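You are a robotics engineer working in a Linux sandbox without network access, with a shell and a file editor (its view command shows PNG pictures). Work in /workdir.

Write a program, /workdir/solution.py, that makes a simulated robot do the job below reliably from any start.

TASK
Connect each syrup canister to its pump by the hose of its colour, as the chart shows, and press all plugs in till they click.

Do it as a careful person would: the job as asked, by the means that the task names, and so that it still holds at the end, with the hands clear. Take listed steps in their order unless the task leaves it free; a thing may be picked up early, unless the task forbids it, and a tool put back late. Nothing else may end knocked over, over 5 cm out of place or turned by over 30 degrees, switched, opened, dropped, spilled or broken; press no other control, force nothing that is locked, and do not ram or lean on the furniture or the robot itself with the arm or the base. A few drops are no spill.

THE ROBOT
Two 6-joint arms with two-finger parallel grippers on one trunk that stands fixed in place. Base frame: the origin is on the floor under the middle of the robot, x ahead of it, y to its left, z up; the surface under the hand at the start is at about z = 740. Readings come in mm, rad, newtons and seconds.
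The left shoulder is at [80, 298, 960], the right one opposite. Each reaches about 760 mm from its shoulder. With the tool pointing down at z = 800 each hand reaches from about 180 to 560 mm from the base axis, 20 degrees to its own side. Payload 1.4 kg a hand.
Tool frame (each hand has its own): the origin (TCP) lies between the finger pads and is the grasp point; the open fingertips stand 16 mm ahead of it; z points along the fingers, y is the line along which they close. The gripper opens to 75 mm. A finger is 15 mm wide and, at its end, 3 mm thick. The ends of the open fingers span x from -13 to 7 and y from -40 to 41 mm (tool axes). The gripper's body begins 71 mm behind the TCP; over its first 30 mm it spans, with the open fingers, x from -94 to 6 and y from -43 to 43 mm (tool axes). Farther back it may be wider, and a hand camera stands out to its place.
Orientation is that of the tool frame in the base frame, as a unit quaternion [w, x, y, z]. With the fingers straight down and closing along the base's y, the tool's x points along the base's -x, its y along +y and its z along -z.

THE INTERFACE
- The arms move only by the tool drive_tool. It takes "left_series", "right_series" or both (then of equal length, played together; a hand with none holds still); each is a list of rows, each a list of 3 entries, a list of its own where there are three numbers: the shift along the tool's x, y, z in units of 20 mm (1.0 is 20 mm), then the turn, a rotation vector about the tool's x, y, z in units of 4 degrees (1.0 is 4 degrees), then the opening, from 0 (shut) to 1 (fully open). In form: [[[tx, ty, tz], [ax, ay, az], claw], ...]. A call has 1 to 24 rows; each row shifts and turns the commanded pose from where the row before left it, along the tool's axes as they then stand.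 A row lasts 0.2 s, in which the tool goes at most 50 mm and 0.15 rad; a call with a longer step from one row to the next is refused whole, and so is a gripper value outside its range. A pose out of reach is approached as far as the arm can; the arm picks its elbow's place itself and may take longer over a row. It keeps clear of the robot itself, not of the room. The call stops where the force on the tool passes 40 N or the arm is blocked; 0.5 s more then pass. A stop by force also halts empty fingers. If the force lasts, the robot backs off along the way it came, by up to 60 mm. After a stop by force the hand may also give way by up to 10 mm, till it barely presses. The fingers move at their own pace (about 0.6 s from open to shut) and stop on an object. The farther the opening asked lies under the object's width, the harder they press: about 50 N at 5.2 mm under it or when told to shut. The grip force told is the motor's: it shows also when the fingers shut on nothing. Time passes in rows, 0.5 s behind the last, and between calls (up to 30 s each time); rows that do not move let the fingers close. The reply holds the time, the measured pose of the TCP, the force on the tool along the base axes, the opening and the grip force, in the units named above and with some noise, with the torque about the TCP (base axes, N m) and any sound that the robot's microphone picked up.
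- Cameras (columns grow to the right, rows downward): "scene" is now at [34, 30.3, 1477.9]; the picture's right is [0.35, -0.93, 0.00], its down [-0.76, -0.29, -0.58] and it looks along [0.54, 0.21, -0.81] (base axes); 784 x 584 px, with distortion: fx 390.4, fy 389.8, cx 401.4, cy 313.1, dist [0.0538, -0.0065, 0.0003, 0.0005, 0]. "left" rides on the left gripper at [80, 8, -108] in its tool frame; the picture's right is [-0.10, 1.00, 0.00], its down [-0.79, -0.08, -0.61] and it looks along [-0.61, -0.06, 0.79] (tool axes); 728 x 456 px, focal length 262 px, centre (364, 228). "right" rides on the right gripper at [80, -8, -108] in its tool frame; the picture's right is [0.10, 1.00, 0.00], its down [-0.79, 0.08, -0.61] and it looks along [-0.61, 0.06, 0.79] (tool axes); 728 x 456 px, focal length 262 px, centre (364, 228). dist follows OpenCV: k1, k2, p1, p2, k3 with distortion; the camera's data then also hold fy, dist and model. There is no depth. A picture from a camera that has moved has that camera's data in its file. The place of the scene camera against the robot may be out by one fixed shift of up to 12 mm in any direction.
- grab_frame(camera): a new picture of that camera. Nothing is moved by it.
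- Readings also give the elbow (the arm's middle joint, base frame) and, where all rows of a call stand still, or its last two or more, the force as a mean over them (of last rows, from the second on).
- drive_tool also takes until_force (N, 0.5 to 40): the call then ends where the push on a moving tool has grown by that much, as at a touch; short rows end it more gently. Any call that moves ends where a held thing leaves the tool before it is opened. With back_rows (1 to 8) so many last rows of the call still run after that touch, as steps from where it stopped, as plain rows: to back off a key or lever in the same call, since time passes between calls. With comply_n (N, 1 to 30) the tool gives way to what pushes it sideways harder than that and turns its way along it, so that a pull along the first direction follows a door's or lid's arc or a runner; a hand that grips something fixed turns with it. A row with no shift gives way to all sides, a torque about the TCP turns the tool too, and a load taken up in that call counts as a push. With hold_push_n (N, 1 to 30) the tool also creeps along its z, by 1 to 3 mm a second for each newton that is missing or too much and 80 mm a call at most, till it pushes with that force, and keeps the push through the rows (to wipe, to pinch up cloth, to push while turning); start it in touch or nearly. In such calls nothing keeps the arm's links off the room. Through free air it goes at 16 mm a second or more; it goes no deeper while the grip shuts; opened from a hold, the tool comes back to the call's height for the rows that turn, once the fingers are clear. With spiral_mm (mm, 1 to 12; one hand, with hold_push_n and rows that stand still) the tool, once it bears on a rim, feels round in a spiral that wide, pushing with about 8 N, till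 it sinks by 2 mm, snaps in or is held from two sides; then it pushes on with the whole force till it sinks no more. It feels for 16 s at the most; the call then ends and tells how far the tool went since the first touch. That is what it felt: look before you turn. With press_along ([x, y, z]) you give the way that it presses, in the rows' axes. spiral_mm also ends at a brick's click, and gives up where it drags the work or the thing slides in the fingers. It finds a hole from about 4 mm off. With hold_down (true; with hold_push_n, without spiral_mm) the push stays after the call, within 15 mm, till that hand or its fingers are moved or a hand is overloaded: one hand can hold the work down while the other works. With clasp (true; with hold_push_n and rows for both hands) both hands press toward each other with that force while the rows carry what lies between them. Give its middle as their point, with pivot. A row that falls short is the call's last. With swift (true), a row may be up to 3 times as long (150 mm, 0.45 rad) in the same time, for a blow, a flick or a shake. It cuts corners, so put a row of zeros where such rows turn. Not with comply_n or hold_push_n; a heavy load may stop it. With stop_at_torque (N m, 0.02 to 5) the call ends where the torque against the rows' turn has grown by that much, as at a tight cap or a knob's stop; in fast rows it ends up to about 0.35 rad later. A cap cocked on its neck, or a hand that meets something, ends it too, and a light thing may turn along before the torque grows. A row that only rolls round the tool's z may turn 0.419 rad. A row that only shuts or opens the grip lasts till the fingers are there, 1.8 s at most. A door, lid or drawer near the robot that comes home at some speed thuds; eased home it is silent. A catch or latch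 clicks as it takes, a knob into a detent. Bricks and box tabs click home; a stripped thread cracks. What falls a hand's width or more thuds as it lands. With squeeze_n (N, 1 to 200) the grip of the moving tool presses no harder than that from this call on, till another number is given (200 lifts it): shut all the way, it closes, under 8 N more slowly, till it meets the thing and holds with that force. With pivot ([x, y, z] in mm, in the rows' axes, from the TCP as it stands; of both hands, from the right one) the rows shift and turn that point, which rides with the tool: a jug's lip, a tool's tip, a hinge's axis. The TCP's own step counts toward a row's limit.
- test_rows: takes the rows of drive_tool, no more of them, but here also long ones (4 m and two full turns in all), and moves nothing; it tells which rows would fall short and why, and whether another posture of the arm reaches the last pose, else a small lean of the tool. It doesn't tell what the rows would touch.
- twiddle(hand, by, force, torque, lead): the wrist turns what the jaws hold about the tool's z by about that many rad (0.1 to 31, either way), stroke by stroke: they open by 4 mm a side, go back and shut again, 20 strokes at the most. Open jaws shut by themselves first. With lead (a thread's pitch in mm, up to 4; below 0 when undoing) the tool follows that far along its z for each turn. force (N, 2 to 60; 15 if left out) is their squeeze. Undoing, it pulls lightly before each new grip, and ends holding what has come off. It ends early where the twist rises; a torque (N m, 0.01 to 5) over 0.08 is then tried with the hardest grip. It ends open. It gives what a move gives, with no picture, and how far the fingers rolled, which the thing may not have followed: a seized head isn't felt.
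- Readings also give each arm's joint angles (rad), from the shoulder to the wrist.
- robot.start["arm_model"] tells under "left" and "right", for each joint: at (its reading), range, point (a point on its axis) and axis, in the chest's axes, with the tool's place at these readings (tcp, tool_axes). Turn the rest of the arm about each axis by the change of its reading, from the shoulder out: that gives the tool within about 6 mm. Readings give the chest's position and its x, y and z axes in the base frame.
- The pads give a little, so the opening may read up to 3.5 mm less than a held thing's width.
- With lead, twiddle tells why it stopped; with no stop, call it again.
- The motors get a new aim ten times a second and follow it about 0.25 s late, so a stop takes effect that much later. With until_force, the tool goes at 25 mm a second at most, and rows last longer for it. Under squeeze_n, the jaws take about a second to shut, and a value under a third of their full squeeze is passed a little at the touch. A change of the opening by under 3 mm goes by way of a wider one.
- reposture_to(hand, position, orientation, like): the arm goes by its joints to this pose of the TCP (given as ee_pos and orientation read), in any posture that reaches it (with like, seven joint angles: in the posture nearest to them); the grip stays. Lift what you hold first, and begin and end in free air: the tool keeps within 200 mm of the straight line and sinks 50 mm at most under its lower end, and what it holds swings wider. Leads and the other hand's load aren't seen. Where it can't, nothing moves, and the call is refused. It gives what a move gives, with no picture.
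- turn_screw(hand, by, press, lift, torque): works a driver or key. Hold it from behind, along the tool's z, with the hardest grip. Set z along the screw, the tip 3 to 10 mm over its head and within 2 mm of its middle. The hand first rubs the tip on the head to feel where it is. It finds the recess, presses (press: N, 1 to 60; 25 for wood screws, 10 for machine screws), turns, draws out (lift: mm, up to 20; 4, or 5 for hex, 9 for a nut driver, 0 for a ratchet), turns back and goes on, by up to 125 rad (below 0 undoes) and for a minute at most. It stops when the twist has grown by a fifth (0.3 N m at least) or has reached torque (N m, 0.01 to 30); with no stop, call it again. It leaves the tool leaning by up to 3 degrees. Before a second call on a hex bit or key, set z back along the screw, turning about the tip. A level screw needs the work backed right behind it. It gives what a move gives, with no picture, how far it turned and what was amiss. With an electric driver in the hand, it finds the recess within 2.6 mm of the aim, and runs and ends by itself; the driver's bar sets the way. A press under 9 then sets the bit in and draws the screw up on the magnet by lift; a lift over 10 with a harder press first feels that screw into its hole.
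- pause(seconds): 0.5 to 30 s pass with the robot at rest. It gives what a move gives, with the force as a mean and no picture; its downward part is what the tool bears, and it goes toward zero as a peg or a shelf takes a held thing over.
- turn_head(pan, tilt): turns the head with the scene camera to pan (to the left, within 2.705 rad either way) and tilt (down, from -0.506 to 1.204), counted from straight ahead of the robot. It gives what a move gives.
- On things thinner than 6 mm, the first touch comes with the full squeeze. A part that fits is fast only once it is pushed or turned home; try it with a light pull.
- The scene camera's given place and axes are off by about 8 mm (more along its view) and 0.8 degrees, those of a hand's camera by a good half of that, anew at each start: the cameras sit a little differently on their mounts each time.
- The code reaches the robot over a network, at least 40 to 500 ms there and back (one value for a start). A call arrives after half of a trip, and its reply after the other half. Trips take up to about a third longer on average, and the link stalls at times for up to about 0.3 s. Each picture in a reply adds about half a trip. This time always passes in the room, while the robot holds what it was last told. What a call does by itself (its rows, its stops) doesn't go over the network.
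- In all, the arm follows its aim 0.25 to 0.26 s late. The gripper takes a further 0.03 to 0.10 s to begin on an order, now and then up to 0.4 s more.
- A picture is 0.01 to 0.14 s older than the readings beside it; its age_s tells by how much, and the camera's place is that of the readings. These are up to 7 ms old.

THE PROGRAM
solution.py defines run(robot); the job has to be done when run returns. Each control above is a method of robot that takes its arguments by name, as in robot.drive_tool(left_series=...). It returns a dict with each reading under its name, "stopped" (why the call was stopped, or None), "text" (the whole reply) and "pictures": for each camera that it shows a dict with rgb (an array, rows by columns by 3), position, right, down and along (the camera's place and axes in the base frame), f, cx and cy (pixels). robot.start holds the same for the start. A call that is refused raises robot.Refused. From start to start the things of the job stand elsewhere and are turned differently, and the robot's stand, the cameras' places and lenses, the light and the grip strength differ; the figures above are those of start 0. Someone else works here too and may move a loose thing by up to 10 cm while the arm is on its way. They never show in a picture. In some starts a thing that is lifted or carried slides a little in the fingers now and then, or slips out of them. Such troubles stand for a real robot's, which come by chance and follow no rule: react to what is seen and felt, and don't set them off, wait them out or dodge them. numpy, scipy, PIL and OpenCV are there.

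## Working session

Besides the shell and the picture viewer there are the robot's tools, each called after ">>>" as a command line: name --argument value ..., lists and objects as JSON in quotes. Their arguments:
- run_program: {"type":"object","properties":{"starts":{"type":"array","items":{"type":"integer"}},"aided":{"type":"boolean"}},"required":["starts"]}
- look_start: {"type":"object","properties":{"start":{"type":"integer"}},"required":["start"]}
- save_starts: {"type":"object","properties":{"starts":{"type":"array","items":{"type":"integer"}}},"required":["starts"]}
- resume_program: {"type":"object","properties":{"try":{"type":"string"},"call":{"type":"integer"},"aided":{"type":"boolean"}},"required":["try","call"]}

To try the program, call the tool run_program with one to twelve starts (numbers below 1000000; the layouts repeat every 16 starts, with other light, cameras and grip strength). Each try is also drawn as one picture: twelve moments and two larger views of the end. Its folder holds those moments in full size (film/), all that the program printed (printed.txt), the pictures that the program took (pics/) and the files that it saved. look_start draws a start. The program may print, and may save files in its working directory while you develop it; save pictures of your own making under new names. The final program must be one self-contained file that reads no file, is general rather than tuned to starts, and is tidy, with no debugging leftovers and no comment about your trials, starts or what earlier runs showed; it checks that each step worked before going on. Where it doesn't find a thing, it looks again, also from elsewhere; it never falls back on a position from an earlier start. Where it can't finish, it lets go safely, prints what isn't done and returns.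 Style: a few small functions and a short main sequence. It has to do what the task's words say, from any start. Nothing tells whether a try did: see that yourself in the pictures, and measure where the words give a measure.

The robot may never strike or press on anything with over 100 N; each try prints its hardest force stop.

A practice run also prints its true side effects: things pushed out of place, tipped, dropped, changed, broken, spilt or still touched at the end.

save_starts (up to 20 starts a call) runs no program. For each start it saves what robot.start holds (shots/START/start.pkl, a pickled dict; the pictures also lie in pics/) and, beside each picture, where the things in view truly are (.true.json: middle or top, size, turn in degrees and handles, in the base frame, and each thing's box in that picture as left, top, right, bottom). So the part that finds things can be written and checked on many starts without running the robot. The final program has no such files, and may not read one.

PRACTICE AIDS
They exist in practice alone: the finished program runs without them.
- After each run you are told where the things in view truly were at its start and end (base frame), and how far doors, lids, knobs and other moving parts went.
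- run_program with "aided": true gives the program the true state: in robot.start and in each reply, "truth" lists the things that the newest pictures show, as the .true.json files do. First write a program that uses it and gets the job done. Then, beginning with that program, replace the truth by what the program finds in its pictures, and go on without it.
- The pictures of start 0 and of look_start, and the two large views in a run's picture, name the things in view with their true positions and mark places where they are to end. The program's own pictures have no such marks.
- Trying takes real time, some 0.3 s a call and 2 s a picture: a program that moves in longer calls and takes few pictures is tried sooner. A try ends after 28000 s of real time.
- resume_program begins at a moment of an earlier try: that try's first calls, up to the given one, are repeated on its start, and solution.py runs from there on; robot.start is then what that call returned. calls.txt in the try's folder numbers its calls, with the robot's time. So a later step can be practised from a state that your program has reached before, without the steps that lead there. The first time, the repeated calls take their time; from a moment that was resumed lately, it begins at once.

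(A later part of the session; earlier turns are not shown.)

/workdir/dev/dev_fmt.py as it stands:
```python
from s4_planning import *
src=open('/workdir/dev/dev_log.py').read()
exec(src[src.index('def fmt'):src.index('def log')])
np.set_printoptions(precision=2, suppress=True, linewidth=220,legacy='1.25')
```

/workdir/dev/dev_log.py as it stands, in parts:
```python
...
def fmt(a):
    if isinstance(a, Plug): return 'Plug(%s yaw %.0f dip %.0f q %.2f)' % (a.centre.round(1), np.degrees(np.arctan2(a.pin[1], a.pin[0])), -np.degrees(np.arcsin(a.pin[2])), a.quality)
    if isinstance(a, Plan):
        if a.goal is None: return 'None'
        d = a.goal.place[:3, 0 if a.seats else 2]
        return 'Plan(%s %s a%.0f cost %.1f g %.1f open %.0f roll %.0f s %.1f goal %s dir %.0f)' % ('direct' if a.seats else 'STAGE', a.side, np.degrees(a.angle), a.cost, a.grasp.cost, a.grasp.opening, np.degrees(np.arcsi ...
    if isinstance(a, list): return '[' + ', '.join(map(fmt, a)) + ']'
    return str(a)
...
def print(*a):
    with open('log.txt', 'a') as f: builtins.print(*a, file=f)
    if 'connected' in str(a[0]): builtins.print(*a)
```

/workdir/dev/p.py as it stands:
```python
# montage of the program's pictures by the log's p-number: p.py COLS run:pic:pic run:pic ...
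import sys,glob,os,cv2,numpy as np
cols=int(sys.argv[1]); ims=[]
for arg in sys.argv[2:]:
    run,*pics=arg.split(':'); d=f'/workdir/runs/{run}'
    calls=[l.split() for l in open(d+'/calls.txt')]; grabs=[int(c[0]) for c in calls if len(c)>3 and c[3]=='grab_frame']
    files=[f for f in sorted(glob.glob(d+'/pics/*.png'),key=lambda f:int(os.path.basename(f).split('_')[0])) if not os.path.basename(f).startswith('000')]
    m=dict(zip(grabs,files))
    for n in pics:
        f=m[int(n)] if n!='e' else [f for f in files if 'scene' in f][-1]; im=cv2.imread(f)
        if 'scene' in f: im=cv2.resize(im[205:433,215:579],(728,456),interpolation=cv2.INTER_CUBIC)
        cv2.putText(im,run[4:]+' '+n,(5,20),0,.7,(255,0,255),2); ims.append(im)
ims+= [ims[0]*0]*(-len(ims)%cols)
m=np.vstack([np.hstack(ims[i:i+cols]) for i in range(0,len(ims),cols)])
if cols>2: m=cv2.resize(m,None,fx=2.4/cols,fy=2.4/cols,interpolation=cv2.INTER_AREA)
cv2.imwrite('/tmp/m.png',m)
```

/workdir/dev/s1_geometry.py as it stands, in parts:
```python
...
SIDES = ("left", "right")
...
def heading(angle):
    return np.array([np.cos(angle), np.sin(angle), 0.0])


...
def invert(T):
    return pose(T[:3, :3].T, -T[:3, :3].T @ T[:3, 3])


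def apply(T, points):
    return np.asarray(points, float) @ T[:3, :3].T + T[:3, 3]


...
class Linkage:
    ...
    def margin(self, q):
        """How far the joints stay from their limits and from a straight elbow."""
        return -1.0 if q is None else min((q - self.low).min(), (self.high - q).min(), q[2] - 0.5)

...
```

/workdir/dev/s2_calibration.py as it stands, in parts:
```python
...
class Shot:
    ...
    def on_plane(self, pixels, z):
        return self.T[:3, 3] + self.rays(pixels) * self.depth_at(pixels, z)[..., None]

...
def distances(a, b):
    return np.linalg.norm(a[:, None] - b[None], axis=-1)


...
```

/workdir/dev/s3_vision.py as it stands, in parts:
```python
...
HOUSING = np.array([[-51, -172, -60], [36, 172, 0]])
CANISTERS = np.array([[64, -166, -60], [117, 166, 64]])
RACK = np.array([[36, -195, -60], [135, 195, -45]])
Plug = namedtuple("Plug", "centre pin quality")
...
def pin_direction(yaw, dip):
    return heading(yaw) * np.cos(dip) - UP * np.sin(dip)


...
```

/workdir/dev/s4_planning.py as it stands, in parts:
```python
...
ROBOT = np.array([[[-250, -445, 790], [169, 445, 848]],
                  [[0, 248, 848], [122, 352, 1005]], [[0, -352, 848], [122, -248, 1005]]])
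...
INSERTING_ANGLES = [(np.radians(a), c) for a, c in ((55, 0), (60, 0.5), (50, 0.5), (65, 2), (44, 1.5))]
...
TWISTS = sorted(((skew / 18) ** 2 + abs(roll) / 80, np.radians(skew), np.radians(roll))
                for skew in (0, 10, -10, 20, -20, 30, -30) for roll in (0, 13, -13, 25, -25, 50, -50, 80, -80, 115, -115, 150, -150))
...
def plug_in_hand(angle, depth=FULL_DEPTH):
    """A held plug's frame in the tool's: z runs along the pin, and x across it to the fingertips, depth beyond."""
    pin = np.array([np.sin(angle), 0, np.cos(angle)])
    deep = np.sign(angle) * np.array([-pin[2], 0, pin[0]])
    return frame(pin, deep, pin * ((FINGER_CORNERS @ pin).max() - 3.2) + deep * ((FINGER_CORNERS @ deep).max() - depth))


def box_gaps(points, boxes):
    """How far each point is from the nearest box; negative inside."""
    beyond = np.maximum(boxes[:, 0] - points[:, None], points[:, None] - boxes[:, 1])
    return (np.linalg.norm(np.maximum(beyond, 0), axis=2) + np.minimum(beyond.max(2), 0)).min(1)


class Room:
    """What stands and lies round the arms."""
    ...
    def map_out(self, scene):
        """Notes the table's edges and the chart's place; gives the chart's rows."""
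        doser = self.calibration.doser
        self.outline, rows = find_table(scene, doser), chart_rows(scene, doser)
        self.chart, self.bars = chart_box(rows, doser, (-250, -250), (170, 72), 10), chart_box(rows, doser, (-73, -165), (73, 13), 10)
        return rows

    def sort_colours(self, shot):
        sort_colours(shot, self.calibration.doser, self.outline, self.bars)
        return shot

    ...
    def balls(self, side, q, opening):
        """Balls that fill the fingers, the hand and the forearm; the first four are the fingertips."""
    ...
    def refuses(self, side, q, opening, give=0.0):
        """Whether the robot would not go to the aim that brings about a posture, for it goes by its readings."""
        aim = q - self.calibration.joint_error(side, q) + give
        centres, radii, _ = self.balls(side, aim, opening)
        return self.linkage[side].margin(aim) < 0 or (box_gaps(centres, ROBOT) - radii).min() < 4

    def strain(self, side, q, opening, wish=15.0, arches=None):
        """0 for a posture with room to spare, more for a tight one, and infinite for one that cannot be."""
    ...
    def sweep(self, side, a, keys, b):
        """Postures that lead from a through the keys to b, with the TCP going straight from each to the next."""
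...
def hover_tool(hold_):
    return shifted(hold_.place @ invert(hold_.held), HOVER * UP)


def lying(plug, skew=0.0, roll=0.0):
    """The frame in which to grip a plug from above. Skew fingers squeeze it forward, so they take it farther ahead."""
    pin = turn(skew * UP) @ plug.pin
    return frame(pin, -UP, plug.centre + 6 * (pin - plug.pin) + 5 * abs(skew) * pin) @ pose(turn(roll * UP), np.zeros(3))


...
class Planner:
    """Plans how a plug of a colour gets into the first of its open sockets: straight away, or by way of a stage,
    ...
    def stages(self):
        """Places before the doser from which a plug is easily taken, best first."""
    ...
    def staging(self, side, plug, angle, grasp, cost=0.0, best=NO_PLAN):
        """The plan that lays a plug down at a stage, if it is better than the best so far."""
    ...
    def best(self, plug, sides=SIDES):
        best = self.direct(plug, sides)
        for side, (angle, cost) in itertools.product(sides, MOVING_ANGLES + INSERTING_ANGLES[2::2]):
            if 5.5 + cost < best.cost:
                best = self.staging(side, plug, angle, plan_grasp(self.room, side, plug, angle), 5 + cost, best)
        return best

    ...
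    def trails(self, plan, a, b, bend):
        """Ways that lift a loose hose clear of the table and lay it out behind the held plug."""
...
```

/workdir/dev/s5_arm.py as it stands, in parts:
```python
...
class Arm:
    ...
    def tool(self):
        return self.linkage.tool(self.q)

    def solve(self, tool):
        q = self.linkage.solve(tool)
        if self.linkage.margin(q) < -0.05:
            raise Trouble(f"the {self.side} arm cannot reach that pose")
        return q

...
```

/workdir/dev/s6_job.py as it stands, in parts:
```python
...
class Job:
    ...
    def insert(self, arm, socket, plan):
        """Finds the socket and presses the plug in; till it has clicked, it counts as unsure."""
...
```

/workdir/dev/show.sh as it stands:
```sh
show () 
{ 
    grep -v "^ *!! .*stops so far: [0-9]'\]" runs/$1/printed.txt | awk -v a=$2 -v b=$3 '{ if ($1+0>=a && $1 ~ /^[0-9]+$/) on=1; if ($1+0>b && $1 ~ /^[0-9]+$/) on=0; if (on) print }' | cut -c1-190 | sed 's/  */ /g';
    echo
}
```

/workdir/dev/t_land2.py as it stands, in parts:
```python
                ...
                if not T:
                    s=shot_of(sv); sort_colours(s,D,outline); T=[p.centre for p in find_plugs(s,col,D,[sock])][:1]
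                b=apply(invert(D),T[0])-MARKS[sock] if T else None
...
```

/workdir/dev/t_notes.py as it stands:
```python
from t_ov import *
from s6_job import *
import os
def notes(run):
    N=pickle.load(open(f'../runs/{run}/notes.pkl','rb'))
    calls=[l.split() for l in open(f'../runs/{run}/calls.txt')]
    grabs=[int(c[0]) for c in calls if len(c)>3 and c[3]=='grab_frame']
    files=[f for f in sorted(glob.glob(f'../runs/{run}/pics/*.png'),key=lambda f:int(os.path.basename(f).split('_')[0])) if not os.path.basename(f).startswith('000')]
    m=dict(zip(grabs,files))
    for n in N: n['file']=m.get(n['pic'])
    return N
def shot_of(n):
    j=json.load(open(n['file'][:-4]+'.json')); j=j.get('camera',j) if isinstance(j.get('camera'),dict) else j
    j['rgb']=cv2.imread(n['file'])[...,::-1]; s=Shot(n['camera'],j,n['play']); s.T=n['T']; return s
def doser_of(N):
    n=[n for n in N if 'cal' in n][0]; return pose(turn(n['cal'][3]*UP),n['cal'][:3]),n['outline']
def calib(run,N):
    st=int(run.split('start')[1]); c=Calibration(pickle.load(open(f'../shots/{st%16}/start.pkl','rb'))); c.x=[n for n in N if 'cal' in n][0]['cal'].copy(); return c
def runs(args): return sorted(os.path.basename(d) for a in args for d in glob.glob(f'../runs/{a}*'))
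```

```bash
cd /workdir/dev; sed -i 's/sort_colours(s,D,outline);/sort_colours(s,D,outline,np.array([[230,-120,0],[330,120,170]]));/' t_land2.py; python3 t_land2.py 016 019 024
```

```text
-2.5 24 21  312 blu 5  1 l   344 key -114  102 bear  29 pred 107 x  -66 z  16 r 272 dir  104 stray -3
-2.5 16  9  251 ora 0 -1 r   345 key -115  100 bear -30 pred 107 x -116 z  16 r 238 dir  119 stray 11
-2.5 24 21  241 ora 0 -1 r   344 key -116   99 bear -29 pred 108 x  -59 z  21 r 242 dir  104 stray -3
-2.5 16 13  397 ora 0 -1 r   399 key -143   66 bear  -2 pred 116 x  -64 z  21 r 274 dir  103 stray -12
-2.5 16  6  177 blu 5  1 l   397 key -143   66 bear -17 pred 116 x  -76 z  19 r 271 dir  106 stray -10
-2.5 19 13  218 ora 0 -1 r   398 key -143   65 bear  -2 pred 116 x  -69 z  20 r 274 dir  104 stray -12
-2.5 19  2  124 ora 0 -1 r   384 key -143   64 bear -16 pred 116 x   23 z  67 r 25 dir   22 stray -94
-2.5 19  6  170 blu 5  1 l   397 key -143   67 bear -17 pred 116 x  -66 z  19 r 253 dir  105 stray -11
-2.5 19  6  404 blu 5  1 r H 397 key -143   66 bear -17 pred 116 x -112 z  18 r 266 dir  114 stray -1
-2.5 16 14  409 blu 5  1 l   396 key -144   64 bear  -1 pred 116 x  -78 z  21 r 271 dir  106 stray -10
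-2.5 19  0  461 blu 5  1 l   404 key -144   62 bear  -1 pred 117 x -151 z  21 r 265 dir  124 stray 7
-2.5 19  1  169 blu 5  1 l   404 key -144   64 bear  -1 pred 116 x  -86 z  20 r 273 dir  108 stray -8
-2.5 24 18  128 ora 0 -1 r   386 key -144   63 bear -16 pred 117 x   22 z  67 r 23 dir   21 stray -95
-2.5 16  4  274 blu 5  1 l   398 key -145   62 bear   0 pred 117 x  -94 z  20 r 267 dir  110 stray -6
-2.5 24 19  354 blu 5  1 l   396 key -145   60 bear   0 pred 117 x  -73 z  20 r 260 dir  106 stray -11
-2.5 24 24  172 blu 5  1 l   407 key -145   60 bear   0 pred 117 x  -85 z  21 r 266 dir  108 stray -8
-2.5 24 24  258 ora 0 -1 r   407 key -145   62 bear   0 pred 117 x  -75 z  22 r 270 dir  106 stray -11
-2.5 16 14  280 ora 0 -1 r   396 key -146   58 bear -14 pred 118 x  -74 z  21 r 254 dir  106 stray -11
-2.5 19  0  234 ora 0 -1 l   404 key -146   58 bear  16 pred 118 x  -96 z  23 r 261 dir  111 stray -6
-2.5 19  1  235 ora 0 -1 l   404 key -146   57 bear  16 pred 118 x -110 z  20 r 262 dir  114 stray -3
-2.5 19  2   72 blu 5  1 l   384 key -146   57 bear   1 pred 118 x  -51 z  18 r 252 dir  101 stray -16
-2.5 24 18   71 blu 5  1 l   386 key -146   58 bear   1 pred 118 x  -52 z  18 r 253 dir  101 stray -16
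-2.5 16 13  303 blu 5  1 l   399 key -147   56 bear   2 pred 118 x  -75 z  20 r 258 dir  106 stray -11
-2.5 16 13  624 blu 5  1 r H 399 key -147   56 bear   2 pred 118 x -150 z  20 r 245 dir  127 stray 9
-2.5 16  6  344 ora 0 -1 r   397 key -147   55 bear   2 pred 118 x  -59 z  20 r 253 dir  103 stray -15
-2.5 19 13  322 blu 5  1 l   398 key -147   56 bear   2 pred 118 x  -79 z  19 r 258 dir  107 stray -10
-2.5 19  6  243 ora 0 -1 r   397 key -147   55 bear   2 pred 118 x  -59 z  20 r 252 dir  103 stray -15
-2.5 16 11  280 ora 0 -1 l H 445 key -175   17 bear   1 pred 129 x  -57 z  21 r 265 dir  102 stray -27
-2.5 19  0  611 ora 0 -1 l H 404 key -175   18 bear  16 pred 129 x -106 z  14 r 247 dir  115 stray -14
-2.5 19 15  259 blu 5  1 l   447 key -175   19 bear   0 pred 129 x -159 z  21 r 252 dir  129 stray 0
-2.5 19 15  347 ora 0 -1 l   447 key -175   21 bear   0 pred 129 x  -85 z  22 r 260 dir  109 stray -20
-2.5 24 23   75 blu 5  1 l   452 key -175   19 bear   0 pred 129 x -127 z  21 r 252 dir  120 stray -9
-2.5 24 23  312 ora 0 -1 l H 452 key -175   19 bear  29 pred 129 x -183 z  19 r 265 dir  133 stray 4
-2.5 24 26  270 ora 0 -1 l H 443 key -175   19 bear  29 pred 129 x -164 z  18 r 264 dir  128 stray 0
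-2.5 24 26  325 blu 5  1 l   443 key -175   19 bear   1 pred 129 x  -57 z  22 r 262 dir  102 stray -26
-2.5 24 26  373 blu 5  1 l H 443 key -175   15 bear  16 pred 130 x -208 z  12 r 238 dir  151 stray 20
-1.5 16  6  466 gre 4  1 r H 397 key -142   60 bear  -2 pred 116 x  113 z 113 r 152 dir   41 stray -75
-1.5 16 11  509 gre 4  1 l H 445 key -180   21 bear  -1 pred 130 x  -65 z  20 r 264 dir  104 stray -26
-0.5 24 26  460 yel 2 -1 l H 443 key -163   38 bear -31 pred 124 x  -62 z  20 r 258 dir  104 stray -20
 0.5 16  6   74 yel 2  1 l   397 key -111  104 bear  -2 pred 106 x    5 z  19 r 286 dir   88 stray -17
 0.5 19  6   74 yel 2  1 l   397 key -111  104 bear  -2 pred 106 x    4 z  19 r 285 dir   89 stray -17
 0.5 16 14  464 yel 2  1 l   396 key -113  103 bear  -1 pred 107 x   25 z  20 r 276 dir   84 stray -22
 0.5 19 15  186 pur 3 -1 r   447 key -114  101 bear -15 pred 107 x   59 z   6 r 270 dir   77 stray -30
 0.5 24 19  127 pur 3 -1 r   396 key -114  101 bear -15 pred 107 x   25 z   6 r 269 dir   84 stray -22
 0.5 24 24  344 pur 3 -1 r H 407 key -114   97 bear   0 pred 107 x  273 z   6 r 298 dir  -23 stray 228
 0.5 16  9  132 pur 3 -1 r   345 key -115  100 bear  15 pred 107 x   -7 z   6 r 275 dir   91 stray -16
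 0.5 16  4   77 pur 3 -1 r   398 key -116  100 bear   0 pred 107 x  -36 z   6 r 272 dir   97 stray -10
 0.5 24 21  104 pur 3 -1 r   344 key -116   99 bear -29 pred 108 x  -50 z   6 r 247 dir  101 stray -6
 0.5 16 11  349 pur 3 -1 r   445 key -117   98 bear   1 pred 108 x   33 z   6 r 271 dir   82 stray -25
 0.5 16 14  217 pur 3 -1 r   396 key -117   98 bear   1 pred 108 x    9 z   6 r 275 dir   88 stray -20
 0.5 19  2  232 pur 3 -1 r   384 key -128   83 bear  -1 pred 111 x  -90 z   6 r 262 dir  110 stray -1
 0.5 24 18  239 pur 3 -1 r   386 key -128   83 bear  -1 pred 111 x  -67 z   6 r 263 dir  104 stray -6
 0.5 24 23  240 pur 3 -1 r   452 key -129   81 bear  -1 pred 112 x  -71 z   6 r 271 dir  105 stray -6
 0.5 16  9  335 yel 2  1 r   345 key -130   80 bear  15 pred 112 x  -90 z  19 r 262 dir  110 stray -2
 0.5 19  0  182 pur 3 -1 r   404 key -131   78 bear   1 pred 112 x  -61 z   6 r 267 dir  103 stray -9
 0.5 16 13  129 yel 2  1 l   399 key -132   76 bear   2 pred 113 x -138 z  19 r 240 dir  125 stray 11
 0.5 19  1  310 pur 3 -1 r   404 key -132   77 bear   1 pred 113 x  274 z   6 r 275 dir    4 stray -108
 0.5 19 13   77 yel 2  1 l   398 key -132   76 bear   2 pred 113 x -141 z  18 r 244 dir  125 stray 12
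 0.5 19  2  282 yel 2  1 l   384 key -132   77 bear   1 pred 113 x  -58 z  17 r 254 dir  103 stray -9
 0.5 24 18  309 yel 2  1 l   386 key -132   77 bear   1 pred 113 x -141 z  16 r 241 dir  126 stray 12
 0.5 16  6  298 pur 3 -1 r   397 key -133   75 bear   2 pred 113 x  301 z   6 r 323 dir   21 stray -91
 0.5 16 13  207 pur 3 -1 r   399 key -143   65 bear  -2 pred 116 x -115 z   6 r 265 dir  115 stray 0
 0.5 19 13  120 pur 3 -1 r   398 key -143   65 bear  -2 pred 116 x -116 z   6 r 260 dir  116 stray 0
 0.5 16 11  123 yel 2  1 l   445 key -144   63 bear  -1 pred 117 x  -64 z  20 r 264 dir  104 stray -12
 0.5 24 26  128 pur 3 -1 l   443 key -144   62 bear  14 pred 117 x -105 z   6 r 267 dir  113 stray -4
 0.5 16  4  462 yel 2  1 l H 398 key -145   61 bear  15 pred 117 x  -77 z  20 r 238 dir  108 stray -8
 0.5 19 15  136 yel 2  1 l   447 key -145   59 bear   0 pred 117 x  -62 z  22 r 260 dir  103 stray -13
 0.5 24 24  117 yel 2  1 l   407 key -145   60 bear   0 pred 117 x  -81 z  21 r 263 dir  108 stray -9
 0.5 24 23  122 yel 2  1 l   452 key -146   59 bear   0 pred 117 x  -67 z  22 r 263 dir  104 stray -13
 0.5 19  6  307 pur 3 -1 r   397 key -147   54 bear   2 pred 118 x -150 z   6 r 258 dir  125 stray 6
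 0.5 19  0  124 yel 2  1 l   404 key -159   43 bear  14 pred 122 x -141 z  21 r 272 dir  121 stray -1
 0.5 24 19  199 yel 2  1 l   396 key -160   40 bear  15 pred 123 x -143 z  19 r 255 dir  124 stray 0
 0.5 19  1  387 yel 2  1 l H 404 key -166   41 bear  14 pred 124 x   19 z  19 r 281 dir   86 stray -38
 1.5 16 13  342 gre 4 -1 r H 399 key -112  105 bear  -2 pred 106 x   44 z  25 r 119 dir   68 stray -38
 1.5 16  4  217 gre 4 -1 r H 398 key -112  100 bear   0 pred 107 x    8 z  17 r 265 dir   88 stray -18
 1.5 24 24   70 gre 4 -1 r   407 key -114  101 bear   0 pred 107 x   50 z  19 r 270 dir   79 stray -28
 1.5 16  9   74 gre 4 -1 r   345 key -115  100 bear -30 pred 107 x  -71 z  16 r 247 dir  106 stray -1
 1.5 24 21  157 gre 4 -1 r   344 key -116   99 bear -44 pred 108 x  217 z  16 r 277 dir   38 stray -69
 1.5 24 21  642 gre 4 -1 l H 344 key -116   96 bear  31 pred 108 x -108 z   8 r 173 dir  128 stray 20
 1.5 16 13   80 gre 4 -1 r   399 key -127   85 bear  -2 pred 111 x -102 z  17 r 274 dir  111 stray 0
 1.5 16 13  529 gre 4 -1 r H 399 key -127   85 bear  -2 pred 111 x -166 z   9 r 227 dir  136 stray 25
 1.5 16  6  390 red 1  1 l   397 key -127   86 bear  -2 pred 111 x  -87 z  16 r 279 dir  108 stray -3
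 1.5 19  6  352 red 1  1 l   397 key -127   86 bear  -2 pred 111 x -102 z  16 r 276 dir  111 stray 0
 1.5 24 21  371 red 1  1 l   344 key -129   83 bear  29 pred 111 x -104 z  18 r 257 dir  113 stray 2
 1.5 16  9  202 red 1  1 l   345 key -130   81 bear  45 pred 112 x -119 z  16 r 270 dir  116 stray 3
 1.5 24 24  389 red 1  1 l   407 key -130   80 bear   0 pred 112 x -101 z  18 r 260 dir  112 stray 0
 1.5 16 14  153 gre 4 -1 r   396 key -132   78 bear   1 pred 113 x  -60 z  20 r 242 dir  104 stray -8
 1.5 19 13  383 red 1  1 l   398 key -132   77 bear   2 pred 113 x  -40 z  17 r 256 dir   99 stray -13
 1.5 16 13  468 red 1  1 l   399 key -133   77 bear   2 pred 113 x   34 z  19 r 262 dir   82 stray -30
 1.5 16  6  124 gre 4 -1 r   397 key -133   75 bear   2 pred 113 x  -47 z  16 r 226 dir  102 stray -11
 1.5 19  6  125 gre 4 -1 r   397 key -133   75 bear   2 pred 113 x   -2 z  17 r 225 dir   90 stray -22
 1.5 19 13  167 gre 4 -1 r   398 key -138   63 bear  -2 pred 115 x -116 z  17 r 275 dir  115 stray 0
 1.5 19  2  179 gre 4 -1 r   384 key -143   64 bear  -1 pred 116 x  -52 z  14 r 272 dir  101 stray -15
 1.5 19  2  856 red 1  1 l H 384 key -143   57 bear  16 pred 117 x   22 z  67 r 23 dir  -21 stray 221
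 1.5 16 11   73 red 1  1 l   445 key -144   62 bear  -1 pred 117 x  -19 z  17 r 268 dir   94 stray -22
 1.5 16 14   69 red 1  1 l   396 key -144   63 bear  -1 pred 117 x -134 z  25 r 248 dir  122 stray 5
 1.5 24 18  180 gre 4 -1 r   386 key -144   64 bear  -1 pred 116 x  -79 z  15 r 266 dir  107 stray -9
 1.5 24 19  299 gre 4 -1 r   396 key -145   62 bear -15 pred 117 x  -33 z  17 r 263 dir   97 stray -20
 1.5 19  0   74 gre 4 -1 l   404 key -146   58 bear   1 pred 118 x  -36 z  20 r 256 dir   98 stray -19
 1.5 19  1  120 gre 4 -1 l   404 key -146   57 bear   1 pred 118 x  -75 z  18 r 242 dir  108 stray -9
 1.5 19  2  330 red 1  1 l   384 key -146   57 bear   1 pred 118 x   22 z  67 r 24 dir  -23 stray 218
 1.5 24 18  365 red 1  1 l   386 key -146   58 bear   1 pred 118 x  -75 z  14 r 247 dir  107 stray -10
 1.5 24 23  366 red 1  1 l   452 key -146   58 bear   1 pred 118 x -111 z  20 r 259 dir  115 stray -2
 1.5 19  2  483 red 1  1 r H 384 key -158   32 bear   1 pred 124 x   23 z  67 r 25 dir  -22 stray 213
 1.5 19  0  342 red 1  1 l   404 key -159   42 bear -31 pred 122 x  -86 z  21 r 226 dir  112 stray -10
 1.5 19  1   71 red 1  1 l   404 key -159   43 bear -31 pred 122 x  -77 z  17 r 250 dir  107 stray -14
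 1.5 16  4  126 red 1  1 l   398 key -160   42 bear -15 pred 123 x  -23 z  17 r 265 dir   95 stray -27
 1.5 19 15   76 red 1  1 l   447 key -160   39 bear   0 pred 123 x  -68 z  21 r 245 dir  106 stray -17
 1.5 24 23  184 gre 4 -1 r   452 key -160   41 bear  -1 pred 123 x -131 z  20 r 264 dir  119 stray -3
 1.5 24 26  196 red 1  1 l   443 key -160   38 bear   1 pred 123 x  -60 z  19 r 254 dir  103 stray -19
 1.5 19 15  433 gre 4 -1 l H 447 key -175   22 bear   0 pred 129 x -123 z  19 r 255 dir  118 stray -10
 1.5 24 19   69 red 1  1 l   396 key -175   20 bear -15 pred 129 x -104 z  17 r 223 dir  117 stray -11
 1.5 24 26   73 gre 4 -1 l   443 key -175   23 bear  -1 pred 128 x -121 z  18 r 249 dir  119 stray -9
 2.5 16  9  556 blu 5 -1 l H 345 key -114  101 bear -30 pred 107 x  -46 z  16 r 245 dir  100 stray -6
 2.5 16 11  212 blu 5 -1 r H 445 key -124   96 bear   1 pred 109 x    8 z  17 r 262 dir   88 stray -21
 2.5 16  4  351 ora 0  1 l   398 key -174   17 bear -15 pred 129 x   97 z  17 r 185 dir   58 stray -71
 2.5 24 19  249 ora 0  1 l   396 key -175   20 bear   0 pred 129 x -113 z  17 r 247 dir  117 stray -12
```

```bash
cd /workdir; source dev/show.sh; show 024_start21 1060 1660 | grep -v "candidate\|press [0-9]* \|truth left\|truth right\|pull\|view\|revised\|down \|shut" | cut -c1-150; python3 dev/p.py 2 024_start21:417:421:500:520
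```

```text
 1064 c435 p435 survey {3: 'purple', 11: 'purple', 1: 'red', 9: 'red'} set()
 1064 c435 p435 CHOSEN blue 5 Plan(direct right a70 cost 4.3 g 3.2 open 30 roll 0 s 0.0 goal [342. -73.] dir -16)
 1090 c445 p439 landing -1 None inf
the right arm finds no free way
 1093 c447 p439 landing 0 [ 96. -99. 286.] 11.5
 truth scene [([387.0, -375.0, 752.0], -5.0, 61), ([224.0, -203.0, 747.0], 43.0, 90)]
 1116 c454 p454 survey {3: 'purple', 11: 'purple', 1: 'red', 9: 'red'} set()
 1116 c454 p454 CHOSEN blue 5 Plan(direct right a70 cost 1.0 g 0.0 open 22 roll 0 s 0.0 goal [342. -73.] dir -16)
 1141 c464 p458 landing -1 None inf
the right arm finds no free way
 1145 c466 p458 landing 0 [ 96. -99. 286.] 6.8
 truth scene [([382.0, -353.0, 749.0], -20.0, 71), ([224.0, -171.0, 747.0], 44.0, 90)]
 1162 c472 p472 survey {3: 'purple', 11: 'purple', 1: 'red', 9: 'red'} set()
 1162 c472 p472 CHOSEN green 4 Plan(direct left a70 cost 2.8 g 1.3 open 26 roll -13 s 0.6 goal [343. -17.] dir -31)
no green plug lies where one was expected
 truth scene [([225.0, 188.0, 747.0], 8.0, 88), ([387.0, 374.0, 748.0], -130.0, 81)]
 1183 c477 p477 survey {3: 'purple', 11: 'purple', 1: 'red', 9: 'red'} set()
 1183 c477 p477 CHOSEN yellow 2 Plan(direct left a55 cost 0.9 g 0.6 open 22 roll 0 s 0.3 goal [344. 95.] dir 29)
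the left hand cannot take the yellow plug as it lies
 truth scene [([175.0, 391.0, 746.0], -93.0, 90), ([474.0, 420.0, 746.0], -77.0, 90)]
 1208 c482 p482 survey {3: 'purple', 11: 'purple', 1: 'red', 9: 'red'} set()
 1208 c482 p482 CHOSEN blue 5 Plan(direct right a70 cost 1.0 g 0.0 open 22 roll 0 s 0.0 goal [342. -73.] dir -16)
 1237 c492 p486 landing -1 None inf
the right arm finds no free way
 1240 c494 p486 landing 0 [ 96. -99. 286.] 7.4
 truth scene [([376.0, -396.0, 748.0], -31.0, 73), ([224.0, -203.0, 747.0], 44.0, 90)]
 1257 c500 p500 survey {3: 'purple', 11: 'purple', 1: 'red', 9: 'red'} set()
 1257 c500 p500 CHOSEN orange 0 Plan(direct left a75 cost 1.1 g 0.0 open 22 roll 0 s 1.1 goal [346. 207.] dir 29)
 1290 c512 p504 landing -1 None inf
the left arm finds no free way
 1294 c514 p504 landing 0 [ 54. 126. 286.] 7.4
 truth scene [([251.0, 278.0, 747.0], -11.0, 90), ([451.0, 463.0, 747.0], -50.0, 86)]
 1309 c520 p520 survey {3: 'purple', 11: 'purple', 1: 'red', 9: 'red'} set()
 1309 c520 p520 CHOSEN blue 5 Plan(direct right a70 cost 1.0 g 0.0 open 22 roll 0 s 0.0 goal [342. -73.] dir -16)
 1342 c532 p524 landing -1 None inf
the right arm finds no free way
 1346 c534 p524 landing 0 [ 96. -99. 286.] 6.8
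 truth scene [([380.0, -357.0, 749.0], -23.0, 71), ([223.0, -172.0, 747.0], 44.0, 90)]
 1363 c540 p540 survey {3: 'purple', 11: 'purple', 1: 'red', 9: 'red'} set()
 1363 c540 p540 CHOSEN yellow 2 Plan(STAGE left a-60 cost 6.7 g 0.0 open 22 roll 0 s 0.0 goal [238. 399.] dir 89)
 1391 c552 p544 landing 0 [ -9. -141. 285.] 7.3
 truth scene [([252.0, 220.0, 748.0], 57.0, 80), ([258.0, 443.0, 747.0], -18.0, 84)]
 1408 c559 p559 survey {3: 'purple', 11: 'purple', 1: 'red', 9: 'red'} set()
 1408 c559 p559 CHOSEN yellow 2 Plan(direct left a70 cost 2.2 g 1.2 open 26 roll 13 s 0.0 goal [344. 95.] dir -1)
 1429 c569 p563 landing -1 None inf
the left arm finds no free way
 1433 c571 p563 landing 0 [ 54. 127. 286.] 8.4
 truth scene [([357.0, 476.0, 747.0], 150.0, 82), ([225.0, 217.0, 747.0], 161.0, 84)]
 1451 c578 p578 survey {3: 'purple', 11: 'purple', 1: 'red', 9: 'red'} set()
 1451 c578 p578 CHOSEN yellow 2 Plan(direct left a70 cost 1.0 g 0.0 open 22 roll -0 s 0.0 goal [344. 95.] dir -1)
 1471 c587 p582 landing -1 None inf
the left arm finds no free way
 1474 c589 p582 landing 0 [ 54. 126. 286.] 7.3
 truth scene [([346.0, 524.0, 747.0], 156.0, 91), ([247.0, 254.0, 747.0], 166.0, 90)]
 1490 c595 p595 survey {3: 'purple', 11: 'purple', 1: 'red', 9: 'red'} set()
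 1490 c595 p595 CHOSEN yellow 2 Plan(direct left a70 cost 1.0 g 0.0 open 22 roll 0 s 0.0 goal [344. 95.] dir -1)
 1511 c604 p599 landing -1 None inf
the left arm finds no free way
 1514 c606 p599 landing 0 [ 54. 127. 286.] 6.3
 truth scene [([340.0, 482.0, 747.0], 151.0, 88), ([223.0, 219.0, 747.0], 162.0, 86)]
 1530 c612 p612 survey {3: 'purple', 11: 'purple', 1: 'red', 9: 'red'} set()
 1530 c612 p612 CHOSEN green 4 Plan(direct left a70 cost 2.9 g 1.3 open 30 roll 0 s 0.6 goal [343. -17.] dir -31)
 1555 c624 p616 landing -1 [-116. -96. 225.] 16.5
 1569 c628 p628 hover [4] [0.61 0.83 0.25] 1.5
 1573 c630 p628 probe [2. 0.] [ 1.31 0.03 -7.18]
 1579 c633 p628 probe [-0.55 -0.4 ] [-1.1 -0.44 -6.98]
 !! drive_tool None ['heard: snap']
 1587 c637 p628 SEATED green 4
 truth scene [([355.0, -14.0, 808.0], -105.0, 2), ([233.0, -150.0, 748.0], -3.0, 76)]
 1598 c642 p642 survey {3: 'purple', 11: 'purple', 1: 'red', 9: 'red', 4: 'green'} set()
 1598 c642 p642 CHOSEN green 8 Plan(direct right a75 cost 3.7 g 1.3 open 30 roll 0 s 2.5 goal [435. 94.] dir -1)
no green plug lies where one was expected
 truth scene [([355.0, -14.0, 808.0], -105.0, 2), ([233.0, -151.0, 748.0], -3.0, 76)]
 1633 c654 p654 survey {3: 'purple', 11: 'purple', 1: 'red', 9: 'red', 4: 'green'} set()
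 1633 c654 p654 CHOSEN green 8 Plan(direct left a70 cost 4.8 g 2.3 open 26 roll 0 s 1.5 goal [435. 94.] dir -61)
the left hand cannot take the green plug as it lies
not connected: yellow, orange, green, blue
```

View /tmp/m.png

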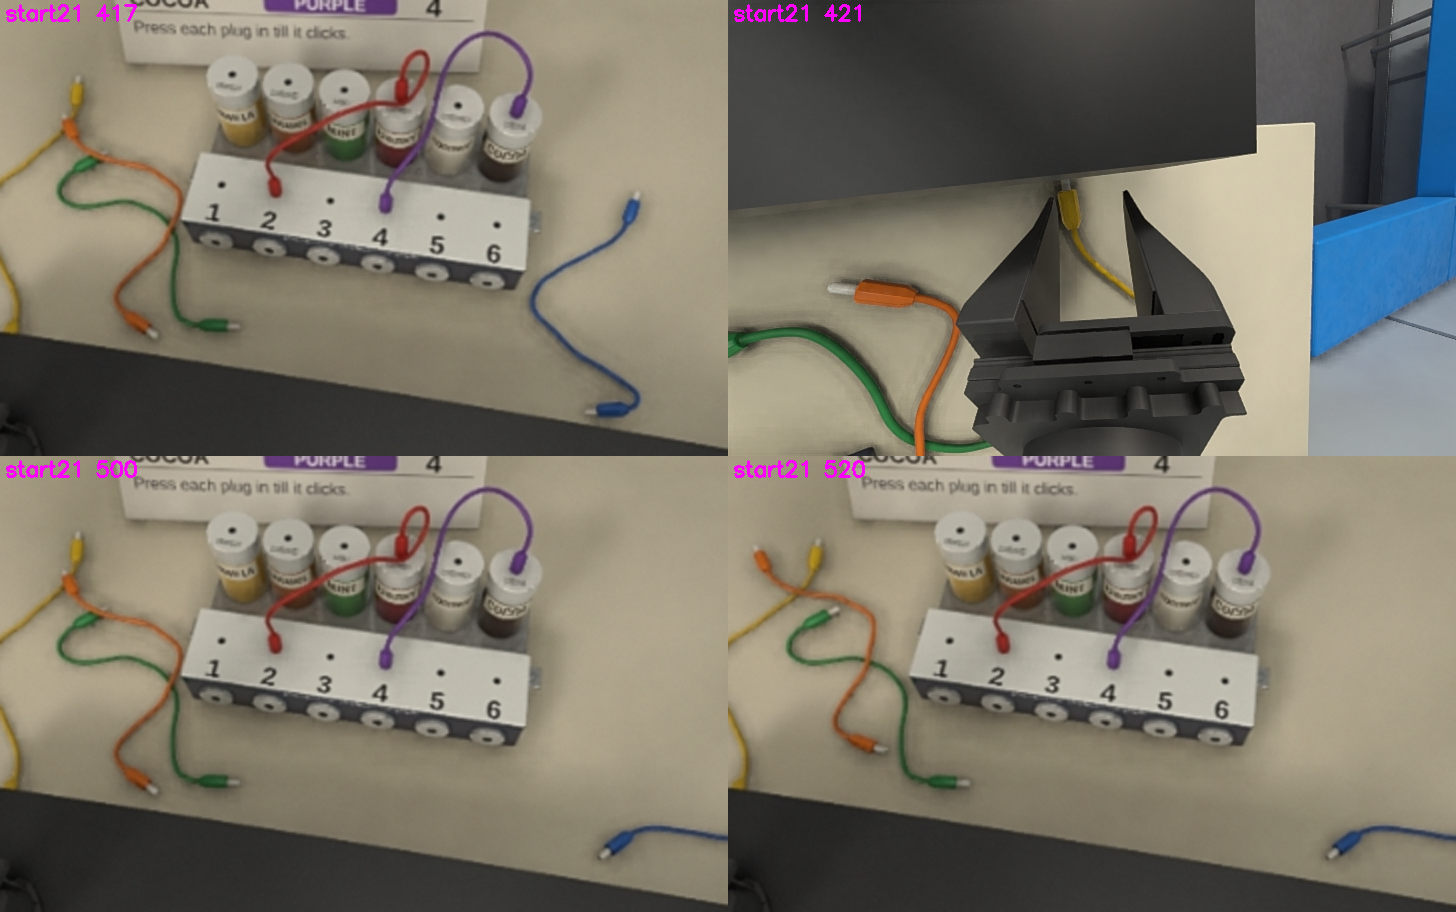

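```bash
cd /workdir/dev; cat > t_room.py <<'E'
from t_notes import *
from dev_fmt import *
import s4_planning, s6_job, time
s4_planning.log=s6_job.log=lambda *a,**k:None
def room_at(run,pic,seated={},bent=()):
    N=notes(run); c=calib(run,N); room=Room(c); sv=[n for n in N if n['tag']=='survey']
    room.map_out(shot_of(sv[0])); s=room.sort_colours(shot_of([n for n in sv if n['pic']==pic][0]))
    for col,cover in s.colours.items(): room.hoses[col]=s.on_plane(np.argwhere(cover>.5)[:,::-1],c.table+3)
    room.seated=dict(seated); room.bent=set(bent); return room,s
def why(room,side,q,opening=12):
    if q is None: return 'none'
    L=room.linkage[side]; centres,radii,P=room.balls(side,q,opening); D=apply(invert(room.calibration.doser),centres)
    g={'own':box_gaps(centres,ROBOT)-radii,'house':box_gaps(D,np.array([HOUSING,CANISTERS,RACK]))-radii,'chart':box_gaps(D,room.chart[None])-radii,'table':centres[:,2]-radii-room.calibration.table,'upper':distances(centres[:-2],np.linspace(P[1],P[2],6)).min(1)-42-radii[:-2]}
    return 'm%.2f '%L.margin(q)+' '.join('%s %d@%d'%(k,v.min(),v.argmin()) for k,v in g.items() if v.min()<15)+(' refuses' if room.refuses(side,q,opening) else '')
E
cat > /tmp/a.py <<'E'
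import sys; sys.path.insert(0,'/workdir/dev')
from t_room import *
room,s=room_at('024_start21',454,{3:'purple',11:'purple',1:'red',9:'red'},['blue','orange','green'])
pl=Planner(room,'blue',[5,10]); plug=Plug(np.array([206,-201,747.]),heading(np.radians(130)),1)
plan=pl.best(plug); print(fmt(plan)); L=room.linkage[plan.side]; a=L.solve(hover_tool(plan.grasp)); b=L.solve(hover_tool(plan.goal)); print(a,b,L.low,L.high)
for cost,keys in sorted(pl.trails(plan,a,b,-1),key=lambda o:o[0])[:6]:
    path=room.sweep(plan.side,a,keys,b); print(round(cost,1),np.array(keys).round(1).tolist())
    if path: print('   ',[(i,len(path),L.tool(q)[:3,3].round(),why(room,plan.side,q)) for i,q in enumerate(path) if room.strain(plan.side,q,12,45)==np.inf][:3])
E
python3 /tmp/a.py
```

```text
Plan(direct right a70 cost 1.0 g 0.0 open 22 roll 0 s 0.0 goal [343. -73.] dir -16)
[0.08 0.22 2.51 0.62 1.29 0.92] [1.11 0.3  2.35 0.01 2.75 1.06] [-2.58 -1.54  0.03 -1.54  0.03 -2.06] [3.02 2.06 3.05 1.54 3.11 2.06]
1.9 [[193.6, -214.1, 1031.9, 3.3, 1.3, 1.1], [226.2, -168.9, 1031.9, 3.1, 1.2, 1.8], [257.5, -138.9, 916.0, 2.9, 2.0, 1.4]]
    [(17, 20, array([312., -87., 874.]), 'm0.55 own -3@29 refuses')]
2.0 [[193.6, -214.1, 1031.9, 3.3, 1.3, 1.1], [228.4, -168.6, 1031.9, 3.2, 1.2, 1.5], [259.1, -138.7, 916.0, 2.9, 2.0, 1.3]]
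    [(16, 19, array([313., -87., 874.]), 'm0.55 own -3@29 refuses')]
3.9 [[193.6, -214.1, 991.9, 3.3, 1.3, 1.1], [226.2, -168.9, 991.9, 3.1, 1.2, 1.8], [257.5, -138.9, 896.0, 2.9, 2.0, 1.4]]
    [(16, 19, array([312., -87., 869.]), 'm0.55 own -5@29 refuses')]
4.0 [[193.6, -214.1, 991.9, 3.3, 1.3, 1.1], [228.4, -168.6, 991.9, 3.2, 1.2, 1.5], [259.1, -138.7, 896.0, 2.9, 2.0, 1.3]]
    [(15, 18, array([313., -87., 869.]), 'm0.55 own -5@29 refuses')]
4.0 [[193.6, -214.1, 1031.9, 3.3, 1.3, 1.1], [211.5, -148.7, 1031.9, 3.0, 1.2, 1.9], [247.2, -124.8, 916.0, 2.8, 2.0, 1.5]]
    [(18, 21, array([310., -83., 874.]), 'm0.55 own -5@29 refuses')]
4.1 [[193.6, -214.1, 1031.9, 3.3, 1.3, 1.1], [213.7, -148.4, 1031.9, 3.1, 1.2, 1.6], [248.7, -124.6, 916.0, 2.9, 2.0, 1.3]]
    [(16, 19, array([310., -83., 874.]), 'm0.55 own -5@29 refuses')]
```

```bash
cd /workdir/dev; cat > /tmp/a.py <<'E'
import sys; sys.path.insert(0,'/workdir/dev')
from t_room import *
room,s=room_at('024_start21',157,{3:'purple',11:'purple',4:'green'})
pl=Planner(room,'green',[8]); plug=Plug(np.array([541,-198.5,753.3]),pin_direction(np.radians(-51),np.radians(37)),1)
plan=pl.best(plug); print(fmt(plan))
print(len(pl.stages),[(round(c,1),fmt(p)) for c,p in pl.stages[:5]])
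print(fmt(pl.staging('right',plug,plan.angle,plan.grasp)))
for side in SIDES: print(side,[pl.seat(side,a).cost for a,_ in INSERTING_ANGLES])
room.seated[8]='green'
pl=Planner(room,'green',[8]); print(len(pl.stages),fmt(pl.staging('right',plug,plan.angle,plan.grasp)))
E
python3 /tmp/a.py
```

```text
Plan(direct right a55 cost 0.3 g 0.3 open 40 roll 20 s 0.0 goal [436.  94.] dir -1)
5 [(3.9, 'Plug([210.3 135.3 746. ] yaw 89 dip -0 q 1.00)'), (4.2, 'Plug([209.9 105.3 746. ] yaw 89 dip -0 q 1.00)'), (4.4, 'Plug([ 206.3 -164.7  746. ] yaw -91 dip -0 q 1.00)'), (4.4, 'Plug([ 206.7 -134.7  746. ] yaw -91 dip -0 q 1.00)'), (5.7, 'Plug([184.1  45.6 746. ] yaw 112 dip -0 q 1.00)')]
None
left [0.0, 0.0, 0.0, 0.0, 0.0]
right [0.0, 0.0, 0.0, 0.0, 0.0]
5 None
```

```bash
cd /workdir; source dev/show.sh; show 024_start21 782 830 | grep "view\|candidate" | cut -c1-170; cat > /tmp/a.py <<'E'
import sys; sys.path.insert(0,'/workdir/dev')
import os; os.chdir('/workdir/dev')
from t_room import *
room,s=room_at('024_start21',241,{3:'purple',11:'purple',0:'orange'})
def slack(side,q,opening):
    L=room.linkage[side]
    if q is None or L.margin(q)<0.04: return -99
    centres,radii,P=room.balls(side,q,opening); D=apply(invert(room.calibration.doser),centres)
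    g=np.minimum(box_gaps(centres,ROBOT)-2,box_gaps(D,np.array([HOUSING,CANISTERS,RACK])))-radii
    return min(g[4:].min()-2,g.min()+1,(centres[:,2]-radii-room.calibration.table).min()+3.5+10)
for plug in (Plug(np.array([278.7,-30.4,756.6]),pin_direction(np.radians(-126),np.radians(47)),1),Plug(np.array([270,193,753.]),pin_direction(np.radians(115),np.radians(42)),1)):
  for side in SIDES:
    for ang in (44,55,65,75,90,105,120,-60,-75,-90,-105,-120):
        res=[]
        for cost,skew,roll in TWISTS:
            place=lying(plug,skew,roll)
            if place[2,0]>0.35: continue
            q=room.linkage[side].solve(place@invert(plug_in_hand(np.radians(ang))))
            op=22+22*abs(skew); res.append((slack(side,q,op),round(np.degrees(skew)),round(np.degrees(roll)),q,op))
        b=max(res,key=lambda r:r[0])
        if b[0]>-25: print(side,ang,'%.0f'%b[0],b[1:3],why(room,side,b[3],b[4]))
  print()
E
python3 /tmp/a.py
```

```text
 782 c312 p312 candidate blue Plug([273.7 194.7 745.9] yaw 133 dip 0 q 0.88) Plan(STAGE right a-75 cost 19.0 g 7.2 open 30 roll -25 s 0.0 goal [234. 49.] dir 89) 0.0 0
 794 c315 p315 side view Plug([275. 198.4 745.9] yaw 137 dip -0 q 0.84) Plug([275.3 198.3 746. ] yaw 134 dip 0 q 0.87)
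 807 c319 p319 candidate blue Plug([275.3 198.3 746. ] yaw 134 dip 0 q 0.87) None 0.0 0
 820 c323 p321 candidate blue Plug([275.3 198.3 746. ] yaw 134 dip 0 q 0.87) None 0.0 0
left 44 -11 (0, 25) m0.55 own 7@29 house -9@7 table 14@0
left 55 -8 (0, 13) m0.29 own 4@29 house -6@7 table 14@0
left 65 -8 (0, 0) m0.05 house -5@7 refuses
left 75 -10 (-10, 0) m0.12 own -6@29 house -4@3 table 13@0
left 90 -13 (-30, -13) m0.16 own -8@29 house -9@7 table 6@1 refuses
left -60 -4 (10, 13) m0.77 own 3@25 house -5@0 table 13@3
left -75 -3 (0, 0) m0.33 own 4@25 house -4@0 table 14@2
right 44 -11 (0, 25) m0.79 own 7@29 house -9@7 table 14@0
right 55 -7 (20, 25) m0.96 own 3@29 house -6@3 table 10@0
right 65 -5 (20, 25) m0.75 own 0@29 house -6@3 table 9@0
right 75 -5 (10, 13) m0.60 own 4@29 house -5@3 table 11@0
right 90 -5 (10, 13) m0.35 own 6@29 house -5@3 table 8@0
right 105 -5 (0, 0) m0.05 own 4@27 house -2@3 table -18@29 refuses
right -60 -20 (-30, 50) m0.37 own -16@20 house 2@1 table 4@3 refuses

left 44 -4 (-30, -25) m0.49 house -1@6 table 6@3
left 55 -1 (-30, -25) m0.32 house 1@6 table 5@1
left 65 1 (-30, -25) m0.19 house 2@2 table 4@1
left 75 3 (-30, -25) m0.08 own 7@32 house 2@2 table 3@1
left 90 1 (-20, -13) m0.12 house 2@6 table 4@1
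left 105 4 (0, 0) m0.06 house 5@6 table -9@29
left -60 3 (-30, -25) m0.06 own 11@32 house 2@1 table 5@2 refuses
left -75 4 (-30, -25) m0.04 own 8@27 house 2@1 table 3@2
left -90 4 (10, 13) m0.14 own 10@27 house 5@5 table 4@3
left -105 -4 (-10, 0) m0.38 house 5@5 table -17@21
right 44 -10 (0, -25) m0.12 own 10@29 house -8@6 table 10@3
right 55 -12 (10, -13) m0.10 own 4@29 house -9@6 table 10@1
right 65 -13 (20, -80) m0.45 own -4@32 house -10@15 table -3@29 refuses
right 75 -24 (30, -50) m0.84 own -20@29 house 6@9 table -1@1 refuses
right 90 -21 (30, -13) m0.18 own -17@29 house 8@6 table 3@1 refuses
right -60 -21 (20, -13) m0.10 own -17@24 house 8@1 table 8@2 refuses
```

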